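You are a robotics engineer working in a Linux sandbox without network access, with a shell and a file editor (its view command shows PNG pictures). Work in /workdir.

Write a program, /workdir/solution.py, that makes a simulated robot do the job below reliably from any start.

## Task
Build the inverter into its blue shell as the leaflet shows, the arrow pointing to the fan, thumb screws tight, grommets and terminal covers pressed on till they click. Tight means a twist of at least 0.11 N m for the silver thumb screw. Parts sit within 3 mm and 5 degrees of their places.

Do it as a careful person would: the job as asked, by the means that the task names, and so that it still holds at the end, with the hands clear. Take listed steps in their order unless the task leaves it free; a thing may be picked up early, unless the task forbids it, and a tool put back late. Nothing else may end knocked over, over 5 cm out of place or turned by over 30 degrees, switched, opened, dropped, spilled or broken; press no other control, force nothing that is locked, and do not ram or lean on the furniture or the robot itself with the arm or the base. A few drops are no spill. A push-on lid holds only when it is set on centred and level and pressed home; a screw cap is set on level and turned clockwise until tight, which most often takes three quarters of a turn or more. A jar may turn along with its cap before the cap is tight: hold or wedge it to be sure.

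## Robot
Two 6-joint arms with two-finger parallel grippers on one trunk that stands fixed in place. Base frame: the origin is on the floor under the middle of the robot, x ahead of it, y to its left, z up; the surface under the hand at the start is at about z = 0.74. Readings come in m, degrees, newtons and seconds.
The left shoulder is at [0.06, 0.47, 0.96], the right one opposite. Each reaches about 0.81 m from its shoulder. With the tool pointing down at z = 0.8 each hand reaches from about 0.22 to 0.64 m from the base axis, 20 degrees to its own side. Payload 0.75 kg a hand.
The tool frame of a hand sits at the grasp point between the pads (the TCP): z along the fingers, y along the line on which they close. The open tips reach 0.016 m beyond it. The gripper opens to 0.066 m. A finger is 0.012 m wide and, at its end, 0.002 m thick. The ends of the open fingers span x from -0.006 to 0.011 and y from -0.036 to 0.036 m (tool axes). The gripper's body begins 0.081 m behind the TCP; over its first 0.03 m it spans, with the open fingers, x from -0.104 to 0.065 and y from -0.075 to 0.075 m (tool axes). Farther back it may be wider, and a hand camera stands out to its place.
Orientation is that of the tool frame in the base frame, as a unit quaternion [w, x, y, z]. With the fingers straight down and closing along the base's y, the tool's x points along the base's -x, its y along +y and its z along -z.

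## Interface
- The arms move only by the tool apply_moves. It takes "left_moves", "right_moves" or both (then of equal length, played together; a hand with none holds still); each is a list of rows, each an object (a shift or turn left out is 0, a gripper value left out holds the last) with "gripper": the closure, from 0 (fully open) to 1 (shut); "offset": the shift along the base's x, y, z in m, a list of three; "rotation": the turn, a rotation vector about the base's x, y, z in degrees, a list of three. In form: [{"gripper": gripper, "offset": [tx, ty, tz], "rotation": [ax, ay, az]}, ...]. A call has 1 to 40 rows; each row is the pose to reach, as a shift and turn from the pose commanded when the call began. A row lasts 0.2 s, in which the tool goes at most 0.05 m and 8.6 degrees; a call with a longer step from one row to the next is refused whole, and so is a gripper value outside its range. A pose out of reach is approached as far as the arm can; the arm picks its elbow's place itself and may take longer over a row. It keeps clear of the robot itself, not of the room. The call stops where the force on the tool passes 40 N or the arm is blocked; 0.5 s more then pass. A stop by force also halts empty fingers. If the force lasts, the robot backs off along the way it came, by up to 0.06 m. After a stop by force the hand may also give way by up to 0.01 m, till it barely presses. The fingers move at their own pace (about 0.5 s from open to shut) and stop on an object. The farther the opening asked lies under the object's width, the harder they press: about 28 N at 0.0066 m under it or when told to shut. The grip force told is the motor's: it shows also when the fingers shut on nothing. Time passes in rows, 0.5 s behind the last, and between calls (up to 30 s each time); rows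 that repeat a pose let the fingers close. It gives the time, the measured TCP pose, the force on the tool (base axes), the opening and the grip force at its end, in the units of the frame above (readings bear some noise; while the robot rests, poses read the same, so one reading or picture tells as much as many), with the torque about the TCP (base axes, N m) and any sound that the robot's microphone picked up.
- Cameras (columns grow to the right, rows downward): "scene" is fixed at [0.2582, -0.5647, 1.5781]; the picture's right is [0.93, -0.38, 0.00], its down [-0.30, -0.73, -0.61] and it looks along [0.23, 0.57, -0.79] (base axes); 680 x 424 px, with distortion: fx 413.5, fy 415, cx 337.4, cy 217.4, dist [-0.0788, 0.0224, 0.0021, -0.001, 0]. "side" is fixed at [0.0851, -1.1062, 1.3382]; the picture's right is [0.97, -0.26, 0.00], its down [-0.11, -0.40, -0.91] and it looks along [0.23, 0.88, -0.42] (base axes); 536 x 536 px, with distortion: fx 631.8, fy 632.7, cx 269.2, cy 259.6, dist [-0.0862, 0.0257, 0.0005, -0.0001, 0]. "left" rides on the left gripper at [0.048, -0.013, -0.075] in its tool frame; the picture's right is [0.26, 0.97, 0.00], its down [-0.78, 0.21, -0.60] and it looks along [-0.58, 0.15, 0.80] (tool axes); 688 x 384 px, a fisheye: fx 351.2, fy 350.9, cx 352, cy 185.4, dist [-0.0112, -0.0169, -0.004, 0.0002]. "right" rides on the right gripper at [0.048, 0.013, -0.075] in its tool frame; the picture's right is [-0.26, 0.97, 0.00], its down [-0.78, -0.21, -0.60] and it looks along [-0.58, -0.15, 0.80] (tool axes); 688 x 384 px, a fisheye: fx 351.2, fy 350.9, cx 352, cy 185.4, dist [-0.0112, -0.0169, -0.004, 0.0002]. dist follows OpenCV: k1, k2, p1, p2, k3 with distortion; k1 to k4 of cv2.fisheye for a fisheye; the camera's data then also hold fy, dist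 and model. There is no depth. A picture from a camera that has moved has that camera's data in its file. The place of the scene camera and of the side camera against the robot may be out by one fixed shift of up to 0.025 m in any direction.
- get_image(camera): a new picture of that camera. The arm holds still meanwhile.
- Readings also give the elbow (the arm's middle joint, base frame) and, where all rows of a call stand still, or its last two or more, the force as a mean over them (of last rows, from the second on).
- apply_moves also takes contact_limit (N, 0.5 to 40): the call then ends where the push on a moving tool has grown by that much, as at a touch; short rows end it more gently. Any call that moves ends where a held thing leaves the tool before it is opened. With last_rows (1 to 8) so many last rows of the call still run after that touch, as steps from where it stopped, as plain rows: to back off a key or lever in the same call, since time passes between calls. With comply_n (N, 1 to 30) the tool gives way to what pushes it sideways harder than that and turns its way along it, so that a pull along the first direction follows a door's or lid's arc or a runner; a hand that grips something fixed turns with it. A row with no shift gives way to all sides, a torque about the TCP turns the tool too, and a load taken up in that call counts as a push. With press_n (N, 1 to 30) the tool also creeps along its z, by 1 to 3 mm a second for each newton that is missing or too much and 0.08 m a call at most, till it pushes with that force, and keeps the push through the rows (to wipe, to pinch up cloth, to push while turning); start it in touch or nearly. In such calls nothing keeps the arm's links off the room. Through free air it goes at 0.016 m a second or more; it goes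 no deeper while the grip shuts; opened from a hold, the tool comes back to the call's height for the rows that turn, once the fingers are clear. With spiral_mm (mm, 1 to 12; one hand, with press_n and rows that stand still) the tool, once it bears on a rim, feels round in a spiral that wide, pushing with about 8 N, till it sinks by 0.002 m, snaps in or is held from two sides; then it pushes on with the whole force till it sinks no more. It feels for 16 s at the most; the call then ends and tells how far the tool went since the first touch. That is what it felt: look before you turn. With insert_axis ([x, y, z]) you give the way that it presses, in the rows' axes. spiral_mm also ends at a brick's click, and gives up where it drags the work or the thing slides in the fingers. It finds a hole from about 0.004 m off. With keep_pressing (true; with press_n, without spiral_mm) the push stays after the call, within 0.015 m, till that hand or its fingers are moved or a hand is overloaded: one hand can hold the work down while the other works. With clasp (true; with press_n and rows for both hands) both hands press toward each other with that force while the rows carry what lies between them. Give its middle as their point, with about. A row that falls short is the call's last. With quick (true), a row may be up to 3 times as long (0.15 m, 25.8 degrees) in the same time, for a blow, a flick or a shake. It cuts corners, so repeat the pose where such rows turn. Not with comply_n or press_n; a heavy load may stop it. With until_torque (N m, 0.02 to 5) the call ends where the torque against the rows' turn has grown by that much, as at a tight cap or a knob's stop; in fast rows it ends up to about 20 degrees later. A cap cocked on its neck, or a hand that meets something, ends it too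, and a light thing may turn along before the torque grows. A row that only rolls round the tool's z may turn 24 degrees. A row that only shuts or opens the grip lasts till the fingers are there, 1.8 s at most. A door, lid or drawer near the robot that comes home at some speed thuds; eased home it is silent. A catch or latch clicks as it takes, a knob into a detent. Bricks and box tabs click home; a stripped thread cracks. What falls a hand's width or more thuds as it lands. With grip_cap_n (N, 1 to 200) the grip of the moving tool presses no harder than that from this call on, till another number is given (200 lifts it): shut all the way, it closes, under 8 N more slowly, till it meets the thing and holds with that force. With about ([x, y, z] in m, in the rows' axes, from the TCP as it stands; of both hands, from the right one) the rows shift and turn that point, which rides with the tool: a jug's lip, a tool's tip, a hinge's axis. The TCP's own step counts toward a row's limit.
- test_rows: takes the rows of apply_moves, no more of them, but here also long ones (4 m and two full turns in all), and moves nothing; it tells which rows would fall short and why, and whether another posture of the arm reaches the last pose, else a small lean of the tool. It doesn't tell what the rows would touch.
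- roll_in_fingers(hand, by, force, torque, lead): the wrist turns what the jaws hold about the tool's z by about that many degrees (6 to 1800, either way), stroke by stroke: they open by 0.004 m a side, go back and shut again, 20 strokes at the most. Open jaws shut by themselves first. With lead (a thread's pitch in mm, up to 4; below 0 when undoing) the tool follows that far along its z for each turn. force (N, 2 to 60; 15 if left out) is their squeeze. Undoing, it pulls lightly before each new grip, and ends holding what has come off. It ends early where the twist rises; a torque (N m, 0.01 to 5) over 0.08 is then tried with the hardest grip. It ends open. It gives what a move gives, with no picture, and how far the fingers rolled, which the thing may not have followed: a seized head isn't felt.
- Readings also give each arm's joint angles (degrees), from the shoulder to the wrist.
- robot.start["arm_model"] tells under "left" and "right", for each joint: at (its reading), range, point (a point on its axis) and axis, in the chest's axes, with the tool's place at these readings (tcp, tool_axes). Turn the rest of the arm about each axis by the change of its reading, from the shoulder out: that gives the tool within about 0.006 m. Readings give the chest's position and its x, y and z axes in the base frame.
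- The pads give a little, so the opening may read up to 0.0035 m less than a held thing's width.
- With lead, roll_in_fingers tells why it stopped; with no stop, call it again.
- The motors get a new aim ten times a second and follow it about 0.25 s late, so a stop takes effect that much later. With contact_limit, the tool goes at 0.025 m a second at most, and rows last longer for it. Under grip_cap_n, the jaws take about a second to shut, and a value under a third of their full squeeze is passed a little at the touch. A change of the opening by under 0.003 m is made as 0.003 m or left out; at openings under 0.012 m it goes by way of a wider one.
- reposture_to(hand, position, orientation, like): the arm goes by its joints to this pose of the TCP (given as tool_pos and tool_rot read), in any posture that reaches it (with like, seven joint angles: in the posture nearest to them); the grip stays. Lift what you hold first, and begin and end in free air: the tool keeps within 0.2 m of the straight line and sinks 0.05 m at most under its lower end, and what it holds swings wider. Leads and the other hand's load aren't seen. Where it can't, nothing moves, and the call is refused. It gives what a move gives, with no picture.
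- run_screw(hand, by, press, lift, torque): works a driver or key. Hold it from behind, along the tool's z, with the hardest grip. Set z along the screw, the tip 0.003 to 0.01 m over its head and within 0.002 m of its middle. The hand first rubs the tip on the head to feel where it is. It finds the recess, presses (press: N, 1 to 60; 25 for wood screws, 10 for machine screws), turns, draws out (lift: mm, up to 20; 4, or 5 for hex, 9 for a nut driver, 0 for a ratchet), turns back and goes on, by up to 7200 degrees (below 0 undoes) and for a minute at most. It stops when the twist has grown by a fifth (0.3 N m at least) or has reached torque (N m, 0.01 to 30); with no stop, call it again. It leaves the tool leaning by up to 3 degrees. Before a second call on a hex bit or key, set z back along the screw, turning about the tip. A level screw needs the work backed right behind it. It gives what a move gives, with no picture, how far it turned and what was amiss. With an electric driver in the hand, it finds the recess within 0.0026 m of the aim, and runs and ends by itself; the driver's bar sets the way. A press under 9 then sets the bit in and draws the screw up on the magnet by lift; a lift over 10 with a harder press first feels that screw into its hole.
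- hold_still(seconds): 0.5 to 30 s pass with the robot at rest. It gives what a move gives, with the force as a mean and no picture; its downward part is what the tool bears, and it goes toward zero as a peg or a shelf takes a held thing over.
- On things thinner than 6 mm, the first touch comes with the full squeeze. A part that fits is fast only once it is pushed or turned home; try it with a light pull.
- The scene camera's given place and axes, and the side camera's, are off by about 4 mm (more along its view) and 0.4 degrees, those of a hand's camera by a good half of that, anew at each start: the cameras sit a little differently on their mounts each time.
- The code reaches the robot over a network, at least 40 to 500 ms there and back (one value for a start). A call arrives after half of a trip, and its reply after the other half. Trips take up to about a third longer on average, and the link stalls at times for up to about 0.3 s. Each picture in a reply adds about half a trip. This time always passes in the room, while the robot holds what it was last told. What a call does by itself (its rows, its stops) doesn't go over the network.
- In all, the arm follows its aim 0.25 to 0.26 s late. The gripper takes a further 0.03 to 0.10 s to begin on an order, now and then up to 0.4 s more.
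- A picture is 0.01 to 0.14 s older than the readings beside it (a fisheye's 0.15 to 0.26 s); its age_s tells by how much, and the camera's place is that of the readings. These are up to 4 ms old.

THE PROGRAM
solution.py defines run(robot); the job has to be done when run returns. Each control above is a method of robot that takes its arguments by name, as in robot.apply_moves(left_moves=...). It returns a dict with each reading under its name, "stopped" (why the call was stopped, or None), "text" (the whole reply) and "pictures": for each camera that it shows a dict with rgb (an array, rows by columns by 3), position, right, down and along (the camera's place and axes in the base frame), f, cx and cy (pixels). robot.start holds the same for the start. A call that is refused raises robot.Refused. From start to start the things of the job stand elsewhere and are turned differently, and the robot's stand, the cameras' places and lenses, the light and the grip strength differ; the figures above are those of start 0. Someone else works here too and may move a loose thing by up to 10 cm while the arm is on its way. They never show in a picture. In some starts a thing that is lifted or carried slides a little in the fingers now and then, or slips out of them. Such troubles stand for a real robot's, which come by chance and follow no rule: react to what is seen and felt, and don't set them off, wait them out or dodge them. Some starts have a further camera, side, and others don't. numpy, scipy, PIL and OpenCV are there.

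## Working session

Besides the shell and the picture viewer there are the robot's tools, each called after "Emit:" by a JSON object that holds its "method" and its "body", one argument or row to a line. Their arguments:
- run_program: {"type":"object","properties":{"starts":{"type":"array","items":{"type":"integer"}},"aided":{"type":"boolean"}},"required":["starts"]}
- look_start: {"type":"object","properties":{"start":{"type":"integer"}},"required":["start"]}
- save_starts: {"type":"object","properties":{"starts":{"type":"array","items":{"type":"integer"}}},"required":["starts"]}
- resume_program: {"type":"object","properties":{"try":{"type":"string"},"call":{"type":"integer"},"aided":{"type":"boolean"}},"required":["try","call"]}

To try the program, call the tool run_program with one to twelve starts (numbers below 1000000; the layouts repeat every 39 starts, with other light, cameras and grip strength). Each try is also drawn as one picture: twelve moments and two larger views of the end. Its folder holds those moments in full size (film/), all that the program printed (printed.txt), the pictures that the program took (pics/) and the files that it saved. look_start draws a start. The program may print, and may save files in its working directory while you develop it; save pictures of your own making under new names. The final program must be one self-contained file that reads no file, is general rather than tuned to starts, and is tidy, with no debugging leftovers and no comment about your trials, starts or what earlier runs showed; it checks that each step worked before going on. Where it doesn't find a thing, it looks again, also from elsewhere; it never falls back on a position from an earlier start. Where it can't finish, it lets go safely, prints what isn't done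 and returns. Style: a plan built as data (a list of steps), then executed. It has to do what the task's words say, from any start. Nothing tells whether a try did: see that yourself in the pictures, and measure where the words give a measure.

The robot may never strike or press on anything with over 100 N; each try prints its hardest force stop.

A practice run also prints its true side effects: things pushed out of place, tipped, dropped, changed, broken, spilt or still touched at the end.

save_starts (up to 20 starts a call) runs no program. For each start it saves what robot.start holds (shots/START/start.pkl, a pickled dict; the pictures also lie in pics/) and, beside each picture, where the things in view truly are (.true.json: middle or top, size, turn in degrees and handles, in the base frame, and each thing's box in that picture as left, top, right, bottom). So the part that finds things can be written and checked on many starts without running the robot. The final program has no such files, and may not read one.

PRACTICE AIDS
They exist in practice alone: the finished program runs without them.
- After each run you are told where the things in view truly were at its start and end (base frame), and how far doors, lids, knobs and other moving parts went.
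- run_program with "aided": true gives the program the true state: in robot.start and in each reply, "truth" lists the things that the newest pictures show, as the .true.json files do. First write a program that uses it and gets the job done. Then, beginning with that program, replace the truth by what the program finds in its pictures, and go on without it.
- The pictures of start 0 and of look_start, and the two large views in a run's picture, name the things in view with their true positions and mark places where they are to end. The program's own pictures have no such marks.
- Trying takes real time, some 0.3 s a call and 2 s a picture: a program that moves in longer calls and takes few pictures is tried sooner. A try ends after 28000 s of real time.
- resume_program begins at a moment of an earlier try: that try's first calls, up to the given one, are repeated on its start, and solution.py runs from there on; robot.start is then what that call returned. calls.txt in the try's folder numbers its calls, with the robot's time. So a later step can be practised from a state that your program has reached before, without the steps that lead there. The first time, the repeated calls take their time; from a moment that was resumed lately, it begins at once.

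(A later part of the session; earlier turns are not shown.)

```bash
cd /workdir && cat src/l_ways.py src/m_stance.py
```

```text
# ---------------------------------------------------------------- choosing grasps, and sites at which to change them

@dataclass(frozen=True)
class Entry:
    """The `heights` at which a part may catch on its way in, and how true its `lead` must be there (`slack`, in mm and degrees).

    It goes in freely to the height `depth`. `rubs` are the forces and reaches with which it may be worked free; after each, it may stop
    higher by `give`. A narrow `hole` is looked for on its own. For a `level` push, the other hand has to hold the case.
    """
    heights: tuple
    hover: float
    lead: np.ndarray
    slack: tuple
    rubs: tuple = ((2, 1.5), (3.5, 2), (5, 2.5), (6.5, 3))
    hole: Face = None
    depth: float = -0.001
    give: float = 0.0004
    level: bool = False


def screw_entry(mouth, radius, neck, **more):
    """For a screw whose tip enters a hole, and passes its narrowest place, when the screw is that high (mm) over its place."""
    return Entry((neck * MM,), 0.02, shift(z=-0.0175), (0.3, 0.3, 1.2, 1.5, 1.5, 9), ((1, 0.8), (1.5, 1.1), (2, 1.5)),
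                 Face(radius, mouth - 17.5, hole=True), **more)


Site = namedtuple("Site", "T fee host entry rest seat", defaults=[None])  # T: a part's pose there; fee: the cost of a stop there on the way
Leg = namedtuple("Leg", "thing arm grasp pick site place opener", defaults=[None])  # pick, place: the part's poses, spun to suit the grasp
FLAT_ENTRY = Entry((0.0,), 0.03, np.eye(4), (3, 3, 1.2, 1.5, 1.5, 8), rubs=())
STRIP_ENTRY = screw_entry(10, 2.5, 10)
RACK_ENTRY = Entry((0.013,), 0.025, np.eye(4), (0.6, 0.6, 1.2, 1.5, 1.5, 1.5))
TOPPLING = {SCREW: resting(55, 11.3, 24), PAD: resting(45, 8.5, 24)}  # for a hand that cannot lay them quite flat


class Floor(Chart):
    """How much free bench there is round each spot."""

    def __init__(self, scenery):
        super().__init__((0.52, 0, TABLE), (0.42, 0.7), 2 * MM)
        free = np.pad(np.ones(np.subtract(self.points.shape[:2], 2), np.uint8), 1)
        for corners in by_height(scenery):
            self.fill(free, corners, 0)
        self.room = cv2.distanceTransform(free, cv2.DIST_L2, 5) * self.step

    def clearance(self, shape, poses):
        """How far a shape keeps from all else in each of many poses."""
        found = []
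        for some in np.array_split(poses, 1 + len(poses) // 1000):
            cells = self.cells(shape.footprint @ some[:, :2, :3].transpose(0, 2, 1) + some[:, None, :2, 3]) + 0.5
            found.append(self.room.ravel()[np.ravel_multi_index(cells.astype(int).T, self.room.shape, "clip")].min(axis=0))
        return np.concatenate(found)


def level_poses(xs, ys, yaws):
    poses = np.tile([flat(0, 0, yaw) for yaw in yaws], (len(xs), len(ys), 1, 1, 1))
    poses[..., 0, 3], poses[..., 1, 3] = xs[:, None, None], ys[:, None]
    return poses.reshape(-1, 4, 4)


def under(points, poses, margin):
    """Whether the case in each of many poses comes within a margin of each of some points."""
    x, y = np.moveaxis(np.abs((points[:, :2] - poses[:, None, :2, 3]) @ poses[:, :2, :2]) - margin, -1, 0)
    return (x < 0.118) & (y < 0.046) | (x < 0.095) & (y < 0.072 - margin / 3)


def in_the_way(cell, points, poses):
    """Whether the case in each of many poses would keep the hands from each of some points. Far off, they come in at a slant."""
    ways = np.array([(arm.chain.shoulder - points) * (1, 1, 0) for arm in cell.arms])
    way = ways[np.linalg.norm(ways, axis=2).argmin(axis=0), np.arange(len(points))]
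    slant = np.clip(np.linalg.norm(way, axis=1, keepdims=True) - 0.55, 0, 0.08) * unit(way)
    return under(points, poses, 0.033) | under(points + slant, poses, 0.033)


def reach_costs(cell, grasps, poses):
    """What it costs to work at each pose of a part, for each arm and each grasp."""
    if len(poses) > 1 and len(poses) * len(grasps) > 30000:
        return np.vstack([reach_costs(cell, grasps, some) for some in np.array_split(poses, 2)])
    tools = poses[..., None, :, :] @ np.array([g.T for g in grasps])
    tools[..., 2, 3] += 0.025
    leaning = (np.arccos(np.clip(-tools[..., 2, 2], -1, 1)) / 1.0) ** 2 + np.array([g.cost for g in grasps]) / 2
    return np.stack([effort(arm, tools, np.array([g.weight for g in grasps])) + leaning for arm in cell.arms], axis=-2)


def slant(grasp):
    """By how many degrees a grasp leans about its closing line; above zero, the camera comes over the part's top."""
    return round(np.degrees(np.arctan2(grasp.T[2, 0], -grasp.T[2, 2])))


def crowding(grasp, at, scenery, out=0.025 * Z, hover=0 * Z):
    """The cost of what stands near the open hand on a part at a pose, and on its ways from there; infinite if it touches.

    The part leaves by `out`, and is brought by way of `hover`.
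    """
    T, (jaws, body) = at @ grasp.T, hand(grasp.opening)
    least = 0.006
    for away in (0 * Z, out / 3, out, -0.008 * T[:3, 2], -0.02 * T[:3, 2], -0.04 * T[:3, 2]):
        least = room([jaws], pose(away) @ T, scenery, least)
        if least < 0.0005:
            return np.inf
    behind = min(room([body], pose(away) @ T, scenery, 0.012) for away in (0 * Z, -0.04 * T[:3, 2], hover))
    return np.inf if behind < 0 else ((0.006 - least) / 0.005) ** 2 + ((0.012 - behind) / 0.012) ** 2


def steadying(cell, arm, T, gap):
    """The cost and the grasp by which the other hand best holds the case by its fins while an arm's tool is at T."""
    at, best = cell.one(LOWER).pose, (np.inf, None)
    scenery = cell.scenery() + [(shape, T) for shape, _ in hand(gap)]
    costs = reach_costs(cell, FIN_GRASPS, at)[cell.arms.index(arm.partner)]
    for k in np.argsort(costs):
        if costs[k] < min(best[0], NEVER) and (cost := costs[k] + crowding(FIN_GRASPS[k], at, scenery)) < best[0]:
            best = cost, FIN_GRASPS[k]
    return best


def thrusting(cell, poses):
    """What it costs each arm to push along the level z of each of many poses. It does that most gently by turning its waist."""
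    ways = [unit(np.cross(Z, poses[..., :3, 3] - arm.chain.shoulder)) for arm in cell.arms]
    return np.stack([(np.maximum(0, 0.8 - abs((way * poses[..., :3, 2]).sum(axis=-1))) / 0.25) ** 2 for way in ways], axis=-1)


def roomy(kind, seat):
    """Where the open hand must have room on a part that is built in. The liner is let go with the fingers nearly shut."""
    return shift(z=0.03) @ seat if kind is LINER else seat


def strewn(cell):
    """The small parts that lie about."""
    return [t for t in cell.things if t.kind.small and t.seat is None and not t.lost]


def resting_sites(cell, things, at_once=False):
    """Where a part may be put down for a while: on the free bench, and a screw in the strip. The outlet end leans on its sockets.

    Small parts can be cleared away for a shell, unless it has to be put down `at_once`; then a small part may also be tipped over.
    """
    kind, sites = things[0].kind, []
    moving = cell.riders(things[0]) if len(things) == 1 else []
    clearable = strewn(cell) if kind in (LOWER, UPPER) and not at_once else []
    floor, points = Floor(cell.scenery(moving + clearable) + cell.bounds), np.reshape([t.middle for t in clearable], (-1, 3))
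    tipped = (kind.small or kind is PAD) and (at_once or kind is not SCREW and any(t.rest and t.rest.T[2, 2] < 0.8 for t in things))
    for rest in kind.fallen if kind in (FAN, OUTLET) else kind.rests[:1] + [TOPPLING.get(kind, kind.rests[-1])] * tipped:
        yaws = [0] if rest.turns == 1 else range(0, 360 if rest.lying else 360 // kind.sides, 30)
        apart = 0.035 if rest.lying else 0.025
        poses = level_poses(np.arange(0.225, 0.66, apart), np.arange(-0.4, 0.41, apart), yaws) @ rest.T
        fees = 2 + rest.lying + 3 * (kind is OUTLET) + 8 * (rest is TOPPLING.get(kind)) + 4 * under(points, poses, 0.025).sum(axis=1)
        sites += [Site(T, fee + max(0, 1 - free / 0.05), cell.bench, FLAT_ENTRY, rest)
                  for T, fee, free in zip(poses, fees, floor.clearance(kind.shape, poses)) if free > 0.012]
    for x, _ in STRIP_HOLES[:4] if kind is SCREW else ():
        T = cell.one(STRIP).pose @ shift(x * MM, 0, 0.0215)
        if all(norm((t.pose - T)[:2, 3]) > 0.012 for t in cell.things if t.kind.small):
            sites.append(Site(T, 3, cell.one(STRIP), STRIP_ENTRY, kind.rests[1]))
    return sites


class Relay:
    """The ways by which the hands may get one of some like parts from where it lies to other sites, in one leg or more.

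    `cost` has a row for each pose at each site, the parts' own sites first, and a column for each arm and grasp.
    """

    def __init__(self, cell, things, sites, slants=(-90, 90), grasps=None):
        self.cell, self.things, self.kind = cell, things, things[0].kind
        sunk = [min(0, headroom([(t.shape, np.eye(4))], t.pose)) for t in things]
        self.sites = [Site(shift(z=-z) @ t.pose, np.inf, None, None, t.rest) for t, z in zip(things, sunk)] + sites
        self.grasps, self.vetted = grasps or self.kind.grasps, set()
        like = {lying: self.kind.alike(np.eye(4), lying) for lying in (False, True)}
        poses = [site.T @ like[bool(site.rest and site.rest.lying)] for site in self.sites]
        counts = [len(p) for p in poses]
        self.poses, self.first = np.vstack(poses), np.cumsum([0] + counts[:-1])
        self.site = np.repeat(np.arange(len(counts)), counts)
        self.fees = np.array([site.fee for site in self.sites])
        cost = reach_costs(cell, self.grasps, self.poses)
        for k, grasp in enumerate(self.grasps):
            corners = apply(grasp.T, np.vstack([shape.hull for shape, _ in hand(grasp.opening)]))
            cost[(self.poses[:, 2, :3] @ corners.T).min(axis=1) + self.poses[:, 2, 3] < TABLE - 0.0006, :, k] = np.inf
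            if not slants[0] <= slant(grasp) <= slants[1]:
                cost[np.repeat([site.rest is None for site in self.sites], counts), :, k] = np.inf
        self.cost, self.openers = cost, {}
        if self.kind in (FAN, OUTLET):
            self.allow_retilt()

    def allow_retilt(self):
        """An end may be taken with another tilt, the `opener`, than that with which it is put in."""
        for k in range(len(self.grasps)):
            self.vet(0, k)
        taking = self.cost[0].copy()
        for side, (k, grasp) in itertools.product((0, 1), enumerate(self.grasps)):
            costs = taking[side] + [3 + abs(slant(g) - slant(grasp)) / 50 if g.T[1, 1] * grasp.T[1, 1] > 0 else np.inf for g in self.grasps]
            if costs.min() < taking[side, k]:
                self.cost[0, side, k], self.openers[0, side, k] = costs.min(), self.grasps[costs.argmin()]

    def vet(self, row, k):
        """Count in what stands in the way of a grasp at a row's pose. Tells whether that had not been done yet."""
        if (row, k) in self.vetted:
            return False
        self.vetted.add((row, k))
        index, at = self.site[row], self.poses[row]
        site, thing = self.sites[index], self.things[min(index, len(self.things) - 1)]
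        scenery = self.cell.scenery(self.cell.riders(thing) if site.host is None or len(self.things) == 1 else ())
        at, out = (roomy(self.kind, at), at[:3, 2]) if site.rest is None else (shift(z=0.002) @ at, Z)
        hover = site.entry.heights[0] + site.entry.hover if site.entry else 0
        tool = self.poses[row] @ self.grasps[k].T
        stops = np.array([pose(-0.003 * out) @ tool, tool @ shift(z=-0.04), pose(max(hover, self.kind.rise) * out) @ tool])
        self.cost[row, :, k] += [np.inf if np.isnan(arm.joints_for_all(stops)).any() else 0 for arm in self.cell.arms]
        crowded = crowding(self.grasps[k], at, scenery, self.kind.rise * out, hover * out)
        if np.isinf(crowded) and site.host is None and self.kind is PAD and site.rest:
            crowded = 6 + crowding(self.grasps[k], shift(z=site.rest.rise * MM) @ at, scenery, self.kind.rise * out)
        self.cost[row, :, k] += crowded
        for side in np.flatnonzero(np.isfinite(self.cost[row, :, k])) if site.entry and site.entry.level else ():
            held = steadying(self.cell, self.cell.arms[side], tool, self.grasps[k].opening)[0]
            self.cost[row, side, k] += held / 2 + thrusting(self.cell, at)[side]
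        return True

    def spread(self):
        """The least costs of getting a part to each row and into each grasp, and whence it comes in each case."""
        cost = self.cost.reshape(len(self.poses), -1)
        at = np.where(np.arange(len(self.sites)) < len(self.things), 0.0, np.inf)
        for _ in range(4):
            taking = at[self.site, None] + cost
            source, held = taking.argmin(axis=0), taking.min(axis=0)
            leaving = held + cost
            column, arrived = leaving.argmin(axis=1), leaving.min(axis=1)
            at = np.minimum(at, np.minimum.reduceat(arrived, self.first) + self.fees)
        return arrived, column, held, source

    def holds(self, vetted):
        """What it costs to have a part in each arm's hand in each grasp."""
        for row, k in np.argwhere(np.isfinite(self.cost[self.site < len(self.things)]).any(axis=1)) if vetted else ():
            self.vet(row, k)
        return self.spread()[2].reshape(2, -1)

    def way(self, prices):
        """The cost and the legs of the best way to a site, given a price for ending at each."""
        prices = np.r_[np.full(len(self.things), np.inf), prices][self.site]
        for _ in range(1500):
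            arrived, column, _, source = self.spread()
            row = (arrived + prices).argmin()
            total, legs = (arrived + prices)[row], []
            while np.isfinite(total) and (not legs or self.site[legs[0][0]] >= len(self.things)):
                if legs:
                    rows = np.flatnonzero(self.site == self.site[legs[0][0]])
                    row = rows[arrived[rows].argmin()]
                legs.insert(0, (source[column[row]], row, *divmod(column[row], len(self.grasps))))
            if not any([self.vet(row, k) for start, end, _, k in legs for row in (start, end)]):
                return total, [Leg(self.things[self.site[legs[0][0]]], self.cell.arms[arm], self.grasps[k], self.poses[start],
                                   self.sites[self.site[end]], self.poses[end], self.openers.get((start, arm, k)))
                               for start, end, arm, k in legs]
        return np.inf, []

    def outlets(self, arm):
        """The legs by which an arm may put down the part that it holds: the easiest one for each sort of site."""
        side, away = self.cell.arms.index(arm), np.linalg.norm((self.poses - self.poses[0])[:, :2, 3], axis=1)
        prices = self.fees[self.site] + away / 0.15 + in_the_way(self.cell, self.poses[:, :3, 3], self.cell.one(LOWER).pose[None])[0]
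        while np.isfinite(total := self.cost[:, side, 0] + prices).any():
            row = total.argmin()
            site = self.sites[self.site[row]]
            if not self.vet(row, 0):
                yield Leg(self.things[0], arm, self.grasps[0], self.poses[0], site, self.poses[row])
                prices[np.array([other.rest is site.rest for other in self.sites])[self.site]] = np.inf


# ---------------------------------------------------------------- choosing where the case stands

Move = namedtuple("Move", "cost sweep leg")  # sweep: the poses that the case passes through on this leg
UPPER_SEAT = shift(z=0.03)
FIN_GRASPS = [g._replace(T=UPPER_SEAT @ g.T) for x in (0, -45, 45)
              for g in pinches((x, 0, 42), (Y, -Y), 41.6, 8, (0, 22, -22, 42, -42), 14, abs(x) / 150)]
WALL_GRASPS = [g for x, y in ((-27, -44.5), (36, 44.5), (42, 44.5))
               for g in pinches((x, y, 29.6), (Y, -Y), 3, 12, (0, 22, -22, 42, -42), cost=abs(x) / 150)]
NEVER = 50.0  # the cost of what cannot be done


def levelled(T):
    return flat(T[0, 3], T[1, 3], heading(T[:3, 0]))


def free_seats(cell, step):
    return [seat for seat in step.seats if not any(t.seat is seat for t in cell.things)]


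def loose(cell, kind):
    return [t for t in cell.all(kind) if t.seat is None]


def built_before(kind):
    """The shapes and poses that make up the case when the turn of a kind of part comes."""
    steps = itertools.takewhile(lambda step: step.kind is not kind, PLAN)
    return [(LOWER.shape, np.eye(4))] + [(step.kind.shape, seat) for step in steps for seat in step.seats]


def finishing(cell, step, poses):
    """What it costs to make a step's part fast in each of many poses."""
    if step.finish is None:
        return np.zeros(len(poses))
    return np.min([reach_costs(cell, [step.finish], poses @ spin) for spin in spins(np.eye(4), 3)], axis=(0, 2, 3))


def tightness(clearance):
    return np.where(clearance < 0.008, np.inf, np.maximum(0, 1 - clearance / 0.025))


def strides(A, B):
    """How much of a move it is from each of many poses on the bench to another."""
    turned = np.arccos(np.clip((A[..., :2, 0] * B[..., :2, 0]).sum(axis=-1), -1, 1))
    return np.hypot(np.linalg.norm((A - B)[..., :2, 3], axis=-1) / 0.2, turned)


class Slides:
    """The ways of dragging the case, as a graph with a node for each stance and for each grasp that is within reach there."""

    def __init__(self, poses, neighbours, cost, hindrance):
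        self.count = count = len(poses)
        usable = (cost < 3.5) & np.isfinite(hindrance)[:, None]
        stance, column = np.nonzero(usable)
        self.stance, self.column = np.r_[np.arange(count), stance], np.r_[np.full(count, -1), column]
        node = count - 1 + np.cumsum(usable).reshape(usable.shape)
        (a, b), source = neighbours, len(self.stance)
        pair, k = np.nonzero(usable[a] & usable[b])
        toll = strides(poses[a], poses[b])[pair] * (1 + 0.6 * cost[a[pair], k] + 0.3 * hindrance[a[pair]])
        edges = [(node[a[pair], k], node[b[pair], k], toll), (stance, node[usable], cost[usable] / 2),
                 (node[usable], stance, 2 + cost[usable] / 2), (np.full(count, source), np.arange(count), np.ones(count))]
        start, end, weight = map(np.concatenate, zip(*edges))
        self.graph = coo_matrix((weight + 1e-6, (start, end)), (source + 1,) * 2).tocsr()

    def costs(self, prices):
        """The least cost from each stance, given a price for ending at each."""
        self.graph.data[-self.count:] = prices + 1e-6
        far, self.next = dijkstra(self.graph, indices=len(self.stance), return_predecessors=True, limit=prices.min() + 2 * NEVER)
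        return far[:self.count]

    def first_leg(self):
        """The arm and grasp, and the stances, of the first leg from the last stance under the latest prices."""
        nodes = [self.next[self.count - 1]]
        while nodes[-1] >= self.count:
            nodes.append(self.next[nodes[-1]])
        return self.column[nodes[0]], self.stance[nodes[:-1]]


class Stances:
    """The poses in which the case has room on the bench, and what the steps of the job cost in each.

    `barred` lists steps with poses of the case in which there turned out to be no way to do them.
    """

    def __init__(self, cell):
        self.cell, self.tables, self.barred = cell, {}, []
        grid = np.arange(0.3, 0.66, 0.01), np.arange(-0.36, 0.37, 0.02), np.arange(0, 360, 15)
        poses = level_poses(*grid)
        clearance = Floor([(t.shape, t.pose) for t in cell.things if not t.kind.grasps and not t.lost] + cell.bounds).clearance(LOWER.shape, poses)
        free = np.isfinite(tightness(clearance))
        self.grid, self.tight = poses[free], tightness(clearance[free])
        index = np.where(free, np.cumsum(free) - 1, -1).reshape([len(g) for g in grid])
        index = np.pad(index, ((1, 1), (1, 1), (0, 0)), constant_values=-1)
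        ways = [way for way in itertools.product((-1, 0, 1), repeat=3) if 0 < np.abs(way).sum() < 3]
        pairs = np.hstack([(index.ravel(), np.roll(index, way, (0, 1, 2)).ravel()) for way in ways])
        self.neighbours = pairs[:, (pairs >= 0).all(axis=0)]
        self.handles = {closed: [g._replace(cost=g.cost + c) for g in grasps
                                 if (c := crowding(g, np.eye(4), built_before(RED_COVER if closed else UPPER))) < 2]
                        for closed, grasps in ((False, WALL_GRASPS), (True, FIN_GRASPS))}

    def table(self, key, costs):
        """Costs at all stances and, in a last row, where the case stands now."""
        if key not in self.tables:
            self.tables[key] = costs(self.grid)
        return np.vstack([self.tables[key], costs(self.poses[-1:])])

    def grasping(self, grasps):
        return self.table(id(grasps), lambda poses: reach_costs(self.cell, grasps, poses).reshape(len(poses), -1))

    def filling(self, step, seat):
        """What filling a seat costs at each stance, for each arm and grasp."""
        def costs(poses):
            cost = np.full((len(poses), 2, len(step.kind.grasps)), np.inf)
            for at, k, snug in step.fitting[id(seat)]:
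                stops = [at] + [at @ shift(z=step.entry.heights[0] + step.entry.hover)] * step.entry.level
                reach = np.max([reach_costs(self.cell, [step.kind.grasps[k]], poses @ stop)[..., 0] for stop in stops], axis=0)
                cost[..., k] = np.minimum(cost[..., k], snug + reach)
            return cost + finishing(self.cell, step, poses @ seat)[:, None, None]

        if not step.entry.level:
            return self.table(id(seat), costs)
        holding = self.grasping(FIN_GRASPS).reshape(len(self.poses), 2, -1).min(axis=2)[:, ::-1]
        return self.table(id(seat), costs) + (holding / 2 + thrusting(self.cell, self.poses @ seat))[..., None]

    def move(self, steps, stuck):
        """The move of the case that best serves the steps to come, or None if it had better stay.

        The steps are gone through backwards, to find what the rest of the job costs from each stance, later moves included.
        """
        cell, case, here = self.cell, self.cell.one(LOWER), len(self.grid)
        self.poses = np.vstack([self.grid, levelled(case.pose)[None]])
        near = np.flatnonzero(strides(self.grid, self.poses[here]) < 0.25)
        neighbours = np.hstack([self.neighbours, (near, np.full(len(near), here))])
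        later, hindrance, handles, radius = 0, np.r_[self.tight, 0], self.handles[True], np.r_[np.full(here, 0.3), 0.12]
        for step in steps[::-1]:
            parts, seats = loose(cell, step.kind), free_seats(cell, step)
            barred = sum((NEVER * (strides(self.poses, T) < radius) for failed, T in self.barred if failed is step), 0 * radius)
            for part in parts:
                if part in stuck:
                    hindrance[:-1] += np.where(under(part.middle[None], self.grid, 0.015)[:, 0], np.inf, 0)
                    barred += NEVER * in_the_way(cell, part.middle[None], self.poses)[:, 0]
                elif part.kind.small:
                    hindrance[:-1] += 1.5 * in_the_way(cell, part.middle[None], self.grid)[:, 0]
                elif part.parent is None:
                    hindrance[:-1] += tightness(Floor([(part.shape, part.pose)]).clearance(LOWER.shape, self.grid))
            handles = self.handles[False] if step.kind is UPPER else handles
            slides = Slides(self.poses, neighbours, self.grasping(handles), hindrance)
            lifts = self.grasping(LOWER.grasps).min(axis=1) + (0 if step.light else np.inf)
            held = Relay(cell, parts, resting_sites(cell, parts)).holds(vetted=step is steps[0])
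            costs = [np.minimum((self.filling(step, seat) + held).min(axis=(1, 2)), NEVER) for seat in seats]
            onward = {(): later}
            for left in (c for n in range(len(seats)) for c in itertools.combinations(range(len(seats)), n + 1)):
                value = np.min([costs[k] + onward[tuple(j for j in left if j != k)] for k in left], axis=0) + barred * (len(left) == 1)
                prices = value + hindrance
                lifted = 2 + lifts + (prices + lifts).min()
                dragged = slides.costs(np.minimum(prices, lifted)) + 1.5 * step.light + step.unsteady * (len(left) == len(step.seats))
                later = onward[left] = np.minimum(value, np.minimum(lifted, dragged))
        if lifted[here] < min(value[here] - 0.3, dragged[here]):
            move = self.lift(prices[:-1])
            if move and move.cost < value[here]:
                return move
            dragged = slides.costs(prices) + 1.5
        if dragged[here] > value[here] - 0.3:
            return None
        column, path = slides.first_leg()
        arm, k = divmod(column, len(handles))
        site = Site(self.poses[path[-1]], 0, cell.bench, None, LOWER.rests[0])
        return Move(dragged[here], self.poses[path], Leg(case, cell.arms[arm], handles[k], self.poses[here], site, site.T))

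    def lift(self, prices):
        """The best way to carry the case to a stance."""
        cell, case = self.cell, self.cell.one(LOWER)
        best = np.argsort(prices + self.grasping(LOWER.grasps)[:-1].min(axis=1))[:400]
        sites = resting_sites(cell, [case])
        goals = [Site(T, np.inf, cell.bench, FLAT_ENTRY, LOWER.rests[0]) for T in self.grid[best]]
        cost, legs = Relay(cell, [case], sites + goals).way(np.r_[np.full(len(sites), np.inf), prices[best] + 1.2])
        return Move(cost, np.array([leg.place for leg in legs]), legs[0]) if legs else None
```

```bash
cd /workdir && cat exp/hook.py; cat ln.sh tb.sh; cat src/b_model.py | head -5
```

```text
import pickle,time as _time,traceback,glob,sys
np.set_printoptions(linewidth=200,precision=1,suppress=True)
SIX=np.array([1e3,1e3,1e3,57.3,57.3,57.3])
NOTE=['']; COUNT=[0]; LOG=open('log.txt','w'); CALLS={'n':0,'t':0,'truth':[]}; KEEP=True; CELL=[None]
def say(*a): print(*a,file=LOG); LOG.flush()
def note(*a): NOTE[0]=' '.join(str(x) for x in a); say(f'== t={CALLS["t"]:.0f} c={CALLS["n"]} cpu={_time.process_time():.0f}',NOTE[0])
def short(t): return {'lower shell':'low','upper shell':'up','circuit board':'board','thermal pad':'pad','fan end':'fan','outlet end':'out','grommet':'gro','thumb screw':'scr','red cover':'red','black cover':'blk'}.get(t.name,t.name)+(str(CELL[0].all(t.kind).index(t)) if t.kind.count>1 else '')
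def true_near(t):
    key=t.name.split()[-1] if t.kind in(BOARD,PAD,SCREW,RED_COVER,BLACK_COVER) else t.name.split()[0]
    c=[x for x in CALLS['truth'] if key in x['name']]
    if not c: return ''
    x=min(c,key=lambda x:norm(np.array(x['centre'])-t.middle)); return f"true{(np.array(x['centre'])*1e3).round()} y{x['yaw']} t{x['tilt']}"
def true_off(t):
    key=t.name.split()[-1] if t.kind in(BOARD,PAD,SCREW,RED_COVER,BLACK_COVER) else t.name.split()[0]
    c=[x for x in CALLS['truth'] if key in x['name']]; L=[x for x in CALLS['truth'] if 'lower' in x['name']]
    if not c or not L or t.seat is None: return true_near(t)
    x=min(c,key=lambda x:norm(np.array(x['centre'])-t.middle)); L=L[0]
    d=apply(turn(Z,-L['yaw']),np.subtract(x['centre'],L['centre']))+LOWER.shape.middle-apply(t.seat,t.shape.middle)
    return f"TRUEOFF{d*1e3} y{(x['yaw']-L['yaw']+45)%90-45:.0f} t{x['tilt']}"
def where(t): return f'{short(t)}{(t.middle*1e3).round()} y{heading(t.pose[:3,0]):.0f} t{angle_between(t.pose[:3,2],Z):.0f}' if not t.lost else short(t)+' lost'
class Spy:
    def __init__(s,robot): s.r=robot; s.start=robot.start; s.Refused=robot.Refused
    def __getattr__(s,name):
        def call(**k):
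            try: r=getattr(s.r,name)(**k)
            except s.Refused as e: say('   !! REFUSED',name,e); CALLS['n']+=1; raise
            CALLS['n']+=1; CALLS['t']=r.get('time',CALLS['t'])
            if CALLS['t']>LIMIT: raise SystemError('time limit')
            if name=='get_image': CALLS['truth']=r.get('truth',[])
            extra=[l for l in r['text'].split('\n') if l and not l.startswith(('time','left_','right_','left joints','right joints','chest','stops so far','truth'))]
            if extra and name!='get_image': say('   !!',r.get('time'),' | '.join(extra)[:300])
            return r
        return call
def _overlay(view,items,scale=1.5):
    im=cv2.resize((255*(view.rgb[:,:,::-1]/255.)**.75).astype(np.uint8),None,fx=scale,fy=scale,interpolation=cv2.INTER_CUBIC)
    for shape,T,col in items:
        Tc=inv(view.T)@T; P=apply(Tc,shape.samples[shape.outline(inv(Tc)[:3,3]),:3]); uv=((view.pixels(P[P[:,2]>.01])+.5)*scale).astype(int)
        uv=uv[(uv>=0).all(1)&(uv<im.shape[1::-1]).all(1)]; im[uv[:,1],uv[:,0]]=col
    return im
def around(owner,name):
    def deco(f):
        old=getattr(owner,name) if owner else globals()[name]
        new=lambda *a,**k: f(old,*a,**k)
        setattr(owner,name,new) if owner else globals().__setitem__(name,new)
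    return deco
@around(Cell,'observe')
def _(old,self,arm,*a,**k):
    before={t:t.pose for t in self.things}; tool=arm.tool.pose
    v=old(self,arm,*a,**k); COUNT[0]+=1; v.n=COUNT[0]
    def mv(t): return norm((apply(inv(arm.tool.pose)@t.pose,t.shape.middle)-apply(inv(tool)@before[t],t.shape.middle)))*1e3
    say(f' o{COUNT[0]} {arm.side[0]} '+' '.join(f'{short(t)}:{f.cover:.2f}/{mv(t):.1f}' for t,f in v.fits.items())+' | '+' '.join(f'{short(t)}:{f.cover:.2f}({f.seen})' for t,f in v.missed.items() if f.seen>12))
    pickle.dump(dict(T=v.T,M=arm.camera.T,gap=arm.gap,side=arm.side,things=[(t.name,t.pose) for t in self.things],fits=[self.things.index(t) for t in v.fits],missed=[self.things.index(t) for t in v.missed],note=NOTE[0],time=CALLS['t'],tool=arm.tool.pose,load=arm.load and self.things.index(arm.load),pic=CALLS['pic'],greys=arm.greys,truth=CALLS['truth'],bounds=[([o.corners*1e3 for o in sh.solids],T) for sh,T in self.bounds]),open(f'o{COUNT[0]:03d}.pkl','wb'))
    return v
@around(Arm,'take')
def _(old,self,picture): CALLS['pic']=dict(picture,rgb=cv2.imencode('.png',picture['rgb'],[16,1])[1]); return old(self,picture)
N=[0]; NUD=open('nudges.txt','w'); STE=open('steers.txt','w')
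@around(Arm,'settle')
def _(old,self,goal,spot,*a,**k):
    N[0]=0; r=old(self,goal,spot,*a,**k); say(f' s n={N[0]} left={r:.2f}',-twist(inv(self.tool.pose@spot)@goal)*SIX); return r
@around(Arm,'nudge')
def _(old,self,step):
    q=self.q; old(self,step); N[0]+=1; NUD.write(' '.join(f'{x:.3f}' for x in np.r_[N[0],step,self.q-q,self.bias,self.drag])+'\n'); NUD.flush()
@around(Arm,'steer')
def _(old,self,path,gap=None,free=True):
    q=self.q; b=self.bias.copy(); d=self.drag.copy(); old(self,path,gap,free); late=path[-1]-([q]+list(path))[len(path)//2]
    if free: STE.write(self.side+' '+(short(self.load) if self.load else '-')+' '+' '.join(f'{x:.3f}' for x in np.r_[path[-1],late,self.q-path[-1],b,d])+'\n'); STE.flush()
def _trouble(self,*a):
    Exception.__init__(self,*a); say('   TROUBLE',a,'@',' < '.join(f.name for f in traceback.extract_stack()[-2:-14:-1] if f.name not in('_','<lambda>')))
Trouble.__init__=_trouble
@around(None,'search')
def _(old,views,kind,*a):
    r=old(views,kind,*a); say('  search',kind.name,' '.join(f'{m.score:.2f}/{m.gain*1e6:.0f}@{m.T[0,3]:.3f},{m.T[1,3]:.3f}' for m in r)); return r
@around(None,'inspect')
def _(old,cell,thing,kind,spot,level):
    note('inspect',thing.name,spot*1e3,level); old(cell,thing,kind,spot,level); say('  ->',where(thing),true_near(thing))
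@around(None,'oriented')
def _(old,views,thing,T):
    say('  match',thing.name,round(sys._getframe(2).f_locals['found'].score,2)); return old(views,thing,T)
@around(None,'locate_case')
def _(old,cell):
    c=cell.one(LOWER); w=where(c); old(cell); say('  located',w,'->',where(c),true_near(c))
@around(Cell,'measure_in')
def _(old,self,view,things,*a):
    old(self,view,things,*a)
    if sys._getframe(2).f_code.co_name=='inspect': say('  fit',[round(f.cover,2) for f in view.fits.values()],[round(f.cover,2) for f in view.missed.values()])
@around(None,'close_in')
def _(old,cell,leg):
    a=leg.arm; note('take',where(leg.thing),a.side,'tilt',slant(leg.grasp),'w',leg.grasp.width,'q',a.joints_for(leg.pick@leg.grasp.T)); old(cell,leg)
    say('  shut',f'{a.gap:.1f}',twist(inv(leg.thing.pose@leg.grasp.T@TIPS)@a.tool.pose@TIPS)*SIX,where(leg.thing),true_near(leg.thing))
@around(None,'lift')
def _(old,cell,leg):
    old(cell,leg); say('  inhand',f'{leg.arm.gap:.1f}',twist(leg.grasp.T@leg.thing.T)*SIX)
@around(Berth,'approach')
def _(old,self):
    note('bring',short(self.thing),'to','seat' if self.site.seat is not None else 'bench' if self.host is self.cell.bench else 'strip',(self.host.pose@self.place)[:3,3]*1e3,'q',self.arm.joints_for(self.goal(0))); old(self)
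def _state(b,tag): say(f'  {tag}',b.off*SIX,'F',b.arm.force,f'gap {b.arm.gap:.1f}')
@around(Berth,'aim')
def _(old,self):
    p=self.place; old(self); t=self.thing
    say('  aim',twist(inv(p)@self.place)[:2]*1e3,'inhand',twist(self.arm.leg.grasp.T@t.T)*SIX,where(t),true_near(t))
@around(Berth,'enter')
def _(old,self,h): old(self,h); _state(self,f'entered {h}')
@around(Berth,'sink')
def _(old,self,h): r=old(self,h); _state(self,f'sunk {r}'); return r
@around(None,'press')
def _(old,b,home,point,most,*a):
    arm=b.arm; play=arm.play; row=[]
    def spy(*a,**k):
        try: play(*a,**k)
        finally: row.append(f'{arm.force@b.axis:.0f}/{norm(arm.force):.0f}:{1e3*b.axis@(apply(arm.tool.pose,point)-apply(home,point)):.1f}')
    arm.play=spy
    try: return old(b,home,point,most,*a)
    finally: del arm.play; say('  press',most,' '.join(row),b.clicked)
@around(None,'poke')
def _(old,b): note('poke',short(b.thing)); old(b)
@around(Berth,'seen')
def _(old,self):
    r=old(self); say('  result',short(self.thing),r,self.off*SIX,true_off(self.thing)); return r
@around(None,'wind')
def _(old,arm,angle,*a):
    q5=arm.q[5]; T0=arm.tool.pose; r=old(arm,angle,*a); say(f'  wind {angle:.0f}',r,f'got {abs(arm.q[5]-q5):.0f} gap {arm.gap:.1f} moved',(arm.tool.pose-T0)[:3,3]*1e3); return r
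@around(None,'bears_twist')
def _(old,arm): r=old(arm); say('  bears',r); return r
@around(None,'review')
def _(old,cell,thing):
    if thing.berth: note('review',short(thing)); old(cell,thing)
@around(None,'retilt')
def _(old,cell,leg): note('retilt',slant(leg.opener),'->',slant(leg.grasp)); old(cell,leg)
@around(None,'put_back')
def _(old,cell,arm): note('put back',short(arm.load),twist(arm.leg.grasp.T@arm.load.T)*SIX); old(cell,arm)
@around(None,'take_head')
def _(old,b,angle): r=old(b,angle); say('  head',b.off[:3]*1e3,true_off(b.thing)); return r
@around(Berth,'rub')
def _(old,self,*a): h=self.off[2]*1e3; old(self,*a); _state(self,f'rub {a[0]} from {h:.1f}')
@around(None,'slide')
def _(old,cell,move):
    note('slide to',move.leg.place[:2,3],round(heading(move.leg.place[:3,0])),len(move.sweep)); old(cell,move); say('  slid',where(move.leg.thing),true_near(move.leg.thing))
@around(None,'seek')
def _(old,cell,thing): note('seek',short(thing)); r=old(cell,thing); say('  sought',where(thing),true_near(thing)); return r
# ---- checkpoints
def _names():
    K=[k for k in globals().values() if isinstance(k,Kind)]; return {k.name:k for k in K},[s for st in PLAN for s in st.seats]
def checkpoint(cell):
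    K,seats=_names(); F=cell.belief.frames
    if any(a.load for a in cell.arms): return
    d=dict(P=cell.belief.P,bounds=[([o.corners*1e3 for o in sh.solids],T,sh.spacing*1e3) for sh,T in cell.bounds],count=COUNT[0],skip=MINE,n=CALLS['n'],time=CALLS['t'],
      frames=[(f.T,F.index(f.parent) if f.parent else None) for f in F],
      things=[(t.name,next((i for i,r in enumerate([*t.kind.rests,*t.kind.fallen]) if r is t.rest),None),next((i for i,s in enumerate(seats) if s is t.seat),None),t.watched,t.haunts) for t in cell.things],
      arms=[(a.joints.offset,a.q,a.aim,a.aim_known,a.bias,a.drag,a.greys) for a in cell.arms])
    pickle.dump(d,open(f'ck{CALLS["n"]:04d}.pkl','wb')); say('CHECKPOINT',CALLS['n'],CALLS['t'])
def restore(cell,d):
    K,seats=_names()
    for name,r,s,w,ls in d['things']:
        t=cell.add(K[name]); t.rest=None if r is None else [*t.kind.rests,*t.kind.fallen][r]; t.seat=None if s is None else seats[s]; t.watched=w; t.haunts=ls
    F=cell.belief.frames
    for f,(T,p) in zip(F,d['frames']): f.T=T; f.parent=None if p is None else F[p]
    for a,x in zip(cell.arms,d['arms']): a.joints.offset,a.joints.q,a.aim,a.aim_known,a.bias,a.drag,a.greys=x
    up=cell.one(UPPER)
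    if up.seat is not None: up.T=up.seat@shift(x=twist(inv(up.seat)@up.T)[0]); up.watched=False; cell.one(LOWER).shape=joined([cell.one(LOWER),up])
    cell.belief.P=d['P']; cell.bounds=[(Shape([Solid(o,'any') for o in sh],sp),T) for sh,T,sp in d['bounds']]; COUNT[0]=d['count']; CALLS['n']=d['n']
@around(None,'stand_case')
def _(old,cell,*a): checkpoint(cell); note('plan'); old(cell,*a)
@around(None,'fetch')
def _(old,cell,step): checkpoint(cell); return old(cell,step)
RESUME=[None]
@around(None,'calibrate')
def _(old,cell):
    CELL[0]=cell
    if not RESUME[0]: old(cell)
@around(None,'survey')
def _(old,cell):
    if RESUME[0]: return restore(cell,RESUME[0])
    old(cell); note('surveyed',' '.join(where(t) for t in cell.things))
SKIP=eval(open('/workdir/exp/skip.txt').read())
@around(None,'carry_out')
def _(old,cell,stances,steps):
    name=steps[0].kind.name
    if name in MINE: return
    if name+'/2' in MINE: steps[0].seats=steps[0].seats[1:3]; steps[0].__dict__.pop('fitting',None)
    TROUBLES[0]=0
    try: old(cell,stances,steps)
    except (Trouble,Enough,cell.robot.Refused) as e: print('FAILED',name,e); say('FAILED',name,e); TROUBLES[0]=-9; clear_away(cell)
    say('STEP',name,f'{CALLS["t"]:.0f}')
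class Enough(Exception): pass
TROUBLES=[0]
@around(None,'clear_away')
def _(old,cell):
    TROUBLES[0]+=1
    if TROUBLES[0]>5 and sys._getframe(2).f_code.co_name=='carry_out': raise Enough('enough')
    old(cell)
_print=print
def print(*a,**k):
    if k or not str(a[0]).startswith(('Done','Trying')): _print(*a,**k)
MINE=[]; LIMIT=4600
@around(None,'run')
def _(old,robot):
    if robot.start['time']>0:
        for f in sorted(glob.glob('/workdir/runs/*/ck*.pkl'))[::-1]:
            d=pickle.load(open(f,'rb'))
            if all(np.abs(np.delete(robot.start[s+'_joint angles'],2)-x[1]).max()<.6 for s,x in zip(('left','right'),d['arms'])) and abs(d['time']-robot.start['time'])<3: RESUME[0]=d; say('resumed',f); break
        else: print('no checkpoint',robot.start['time']); return
        robot.start['pictures']=pickle.load(open('/workdir/shots/0/start.pkl','rb'))['pictures']
    else:
        for s,names in SKIP.items():
            if norm(np.subtract(pickle.load(open(f'/workdir/shots/{s}/start.pkl','rb'))['left_tool_pos'],robot.start['left_tool_pos']))<1e-3: MINE.extend(names)
    if RESUME[0]: MINE.extend(RESUME[0].get('skip',[]))
    try:
        old(Spy(robot)); CALLS['truth']=robot.get_image(camera='scene').get('truth',[])
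        for t in CELL[0].things:
            if t.seat is not None: say('FINAL',short(t),true_off(t))
    except Exception: say(traceback.format_exc()); print(traceback.format_exc()[-300:])
    import resource; note('end rss',resource.getrusage(0).ru_maxrss//1024)
@around(None,'find_bore')
def _(old,view,hole,expected):
    r=old(view,hole,expected); e=apply(inv(hole),view.T[:3,3]); say('  bore',r[:2]*1e3,'expected',apply(inv(hole),expected)[:2]*1e3,f'a{angle_between(e,Z):.0f} d{norm(e)*1e3:.0f}'); return r
@around(Berth,'touch_down')
def _(old,self):
    T=self.thing.T; old(self); say('  touch',twist(inv(T)@self.thing.T)[:3]*1e3,where(self.thing),true_near(self.thing))
#!/bin/bash
# ln.sh RUN_startS from to : terse log by line numbers
sed -n "$2,$3p" runs/$1/log.txt | grep -v "${V:-^ o\|^ s \|CHECKP\|plan$\|  match\|  fit\|  search}" | sed -E 's/ +/ /g; s/\[ /[/g; s/\. / /g; s/\.\]/]/g; s/ c=[0-9]+ cpu=[0-9]+//; s/== t=/@/; s/ < (carry_out|run|<module>).*//; s/: the force on the tool.*one//; s/; the commanded pose is now the measured one//; s/\.0 t/ t/g; s/the thumb screw//; s/-0 /0 /g; s/TRUEOFF/TO/' | cut -c1-${W:-170} | grep -v "${X:-^$}"
#!/bin/bash
# tb.sh RUN : troubles per start
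for d in /workdir/runs/$1_start*; do echo "## $(basename $d) $(grep STEP $d/log.txt | awk '{printf "%s:%s ", substr($2,1,3), $NF}')"
grep -nE "TROUBLE|FAILED" $d/log.txt | grep -v "torque grew\|no place to look" | sed -E "s/: the force on the tool.*one/ F/; s/; the commanded pose is now the measured one//; s/ < _run_code.*//" | sed -E "s/ +TROUBLE \(['\"](the |there is )?/ /; s/['\"],\) @ / @/; s/(play|steer|glide|carry_out|run|__enter__|<module>)( < |$)//g; s/ < /</g" | cut -c1-${W:-105} | awk '{k=$0; sub(/^[0-9]+:/,"",k); if(k==p){printf " +%s",substr($0,1,index($0,":")-1)}else{printf "\n%s",$0}; p=k} END{print ""}' | grep .; done


# ---------------------------------------------------------------- shapes of things

class Solid:
```

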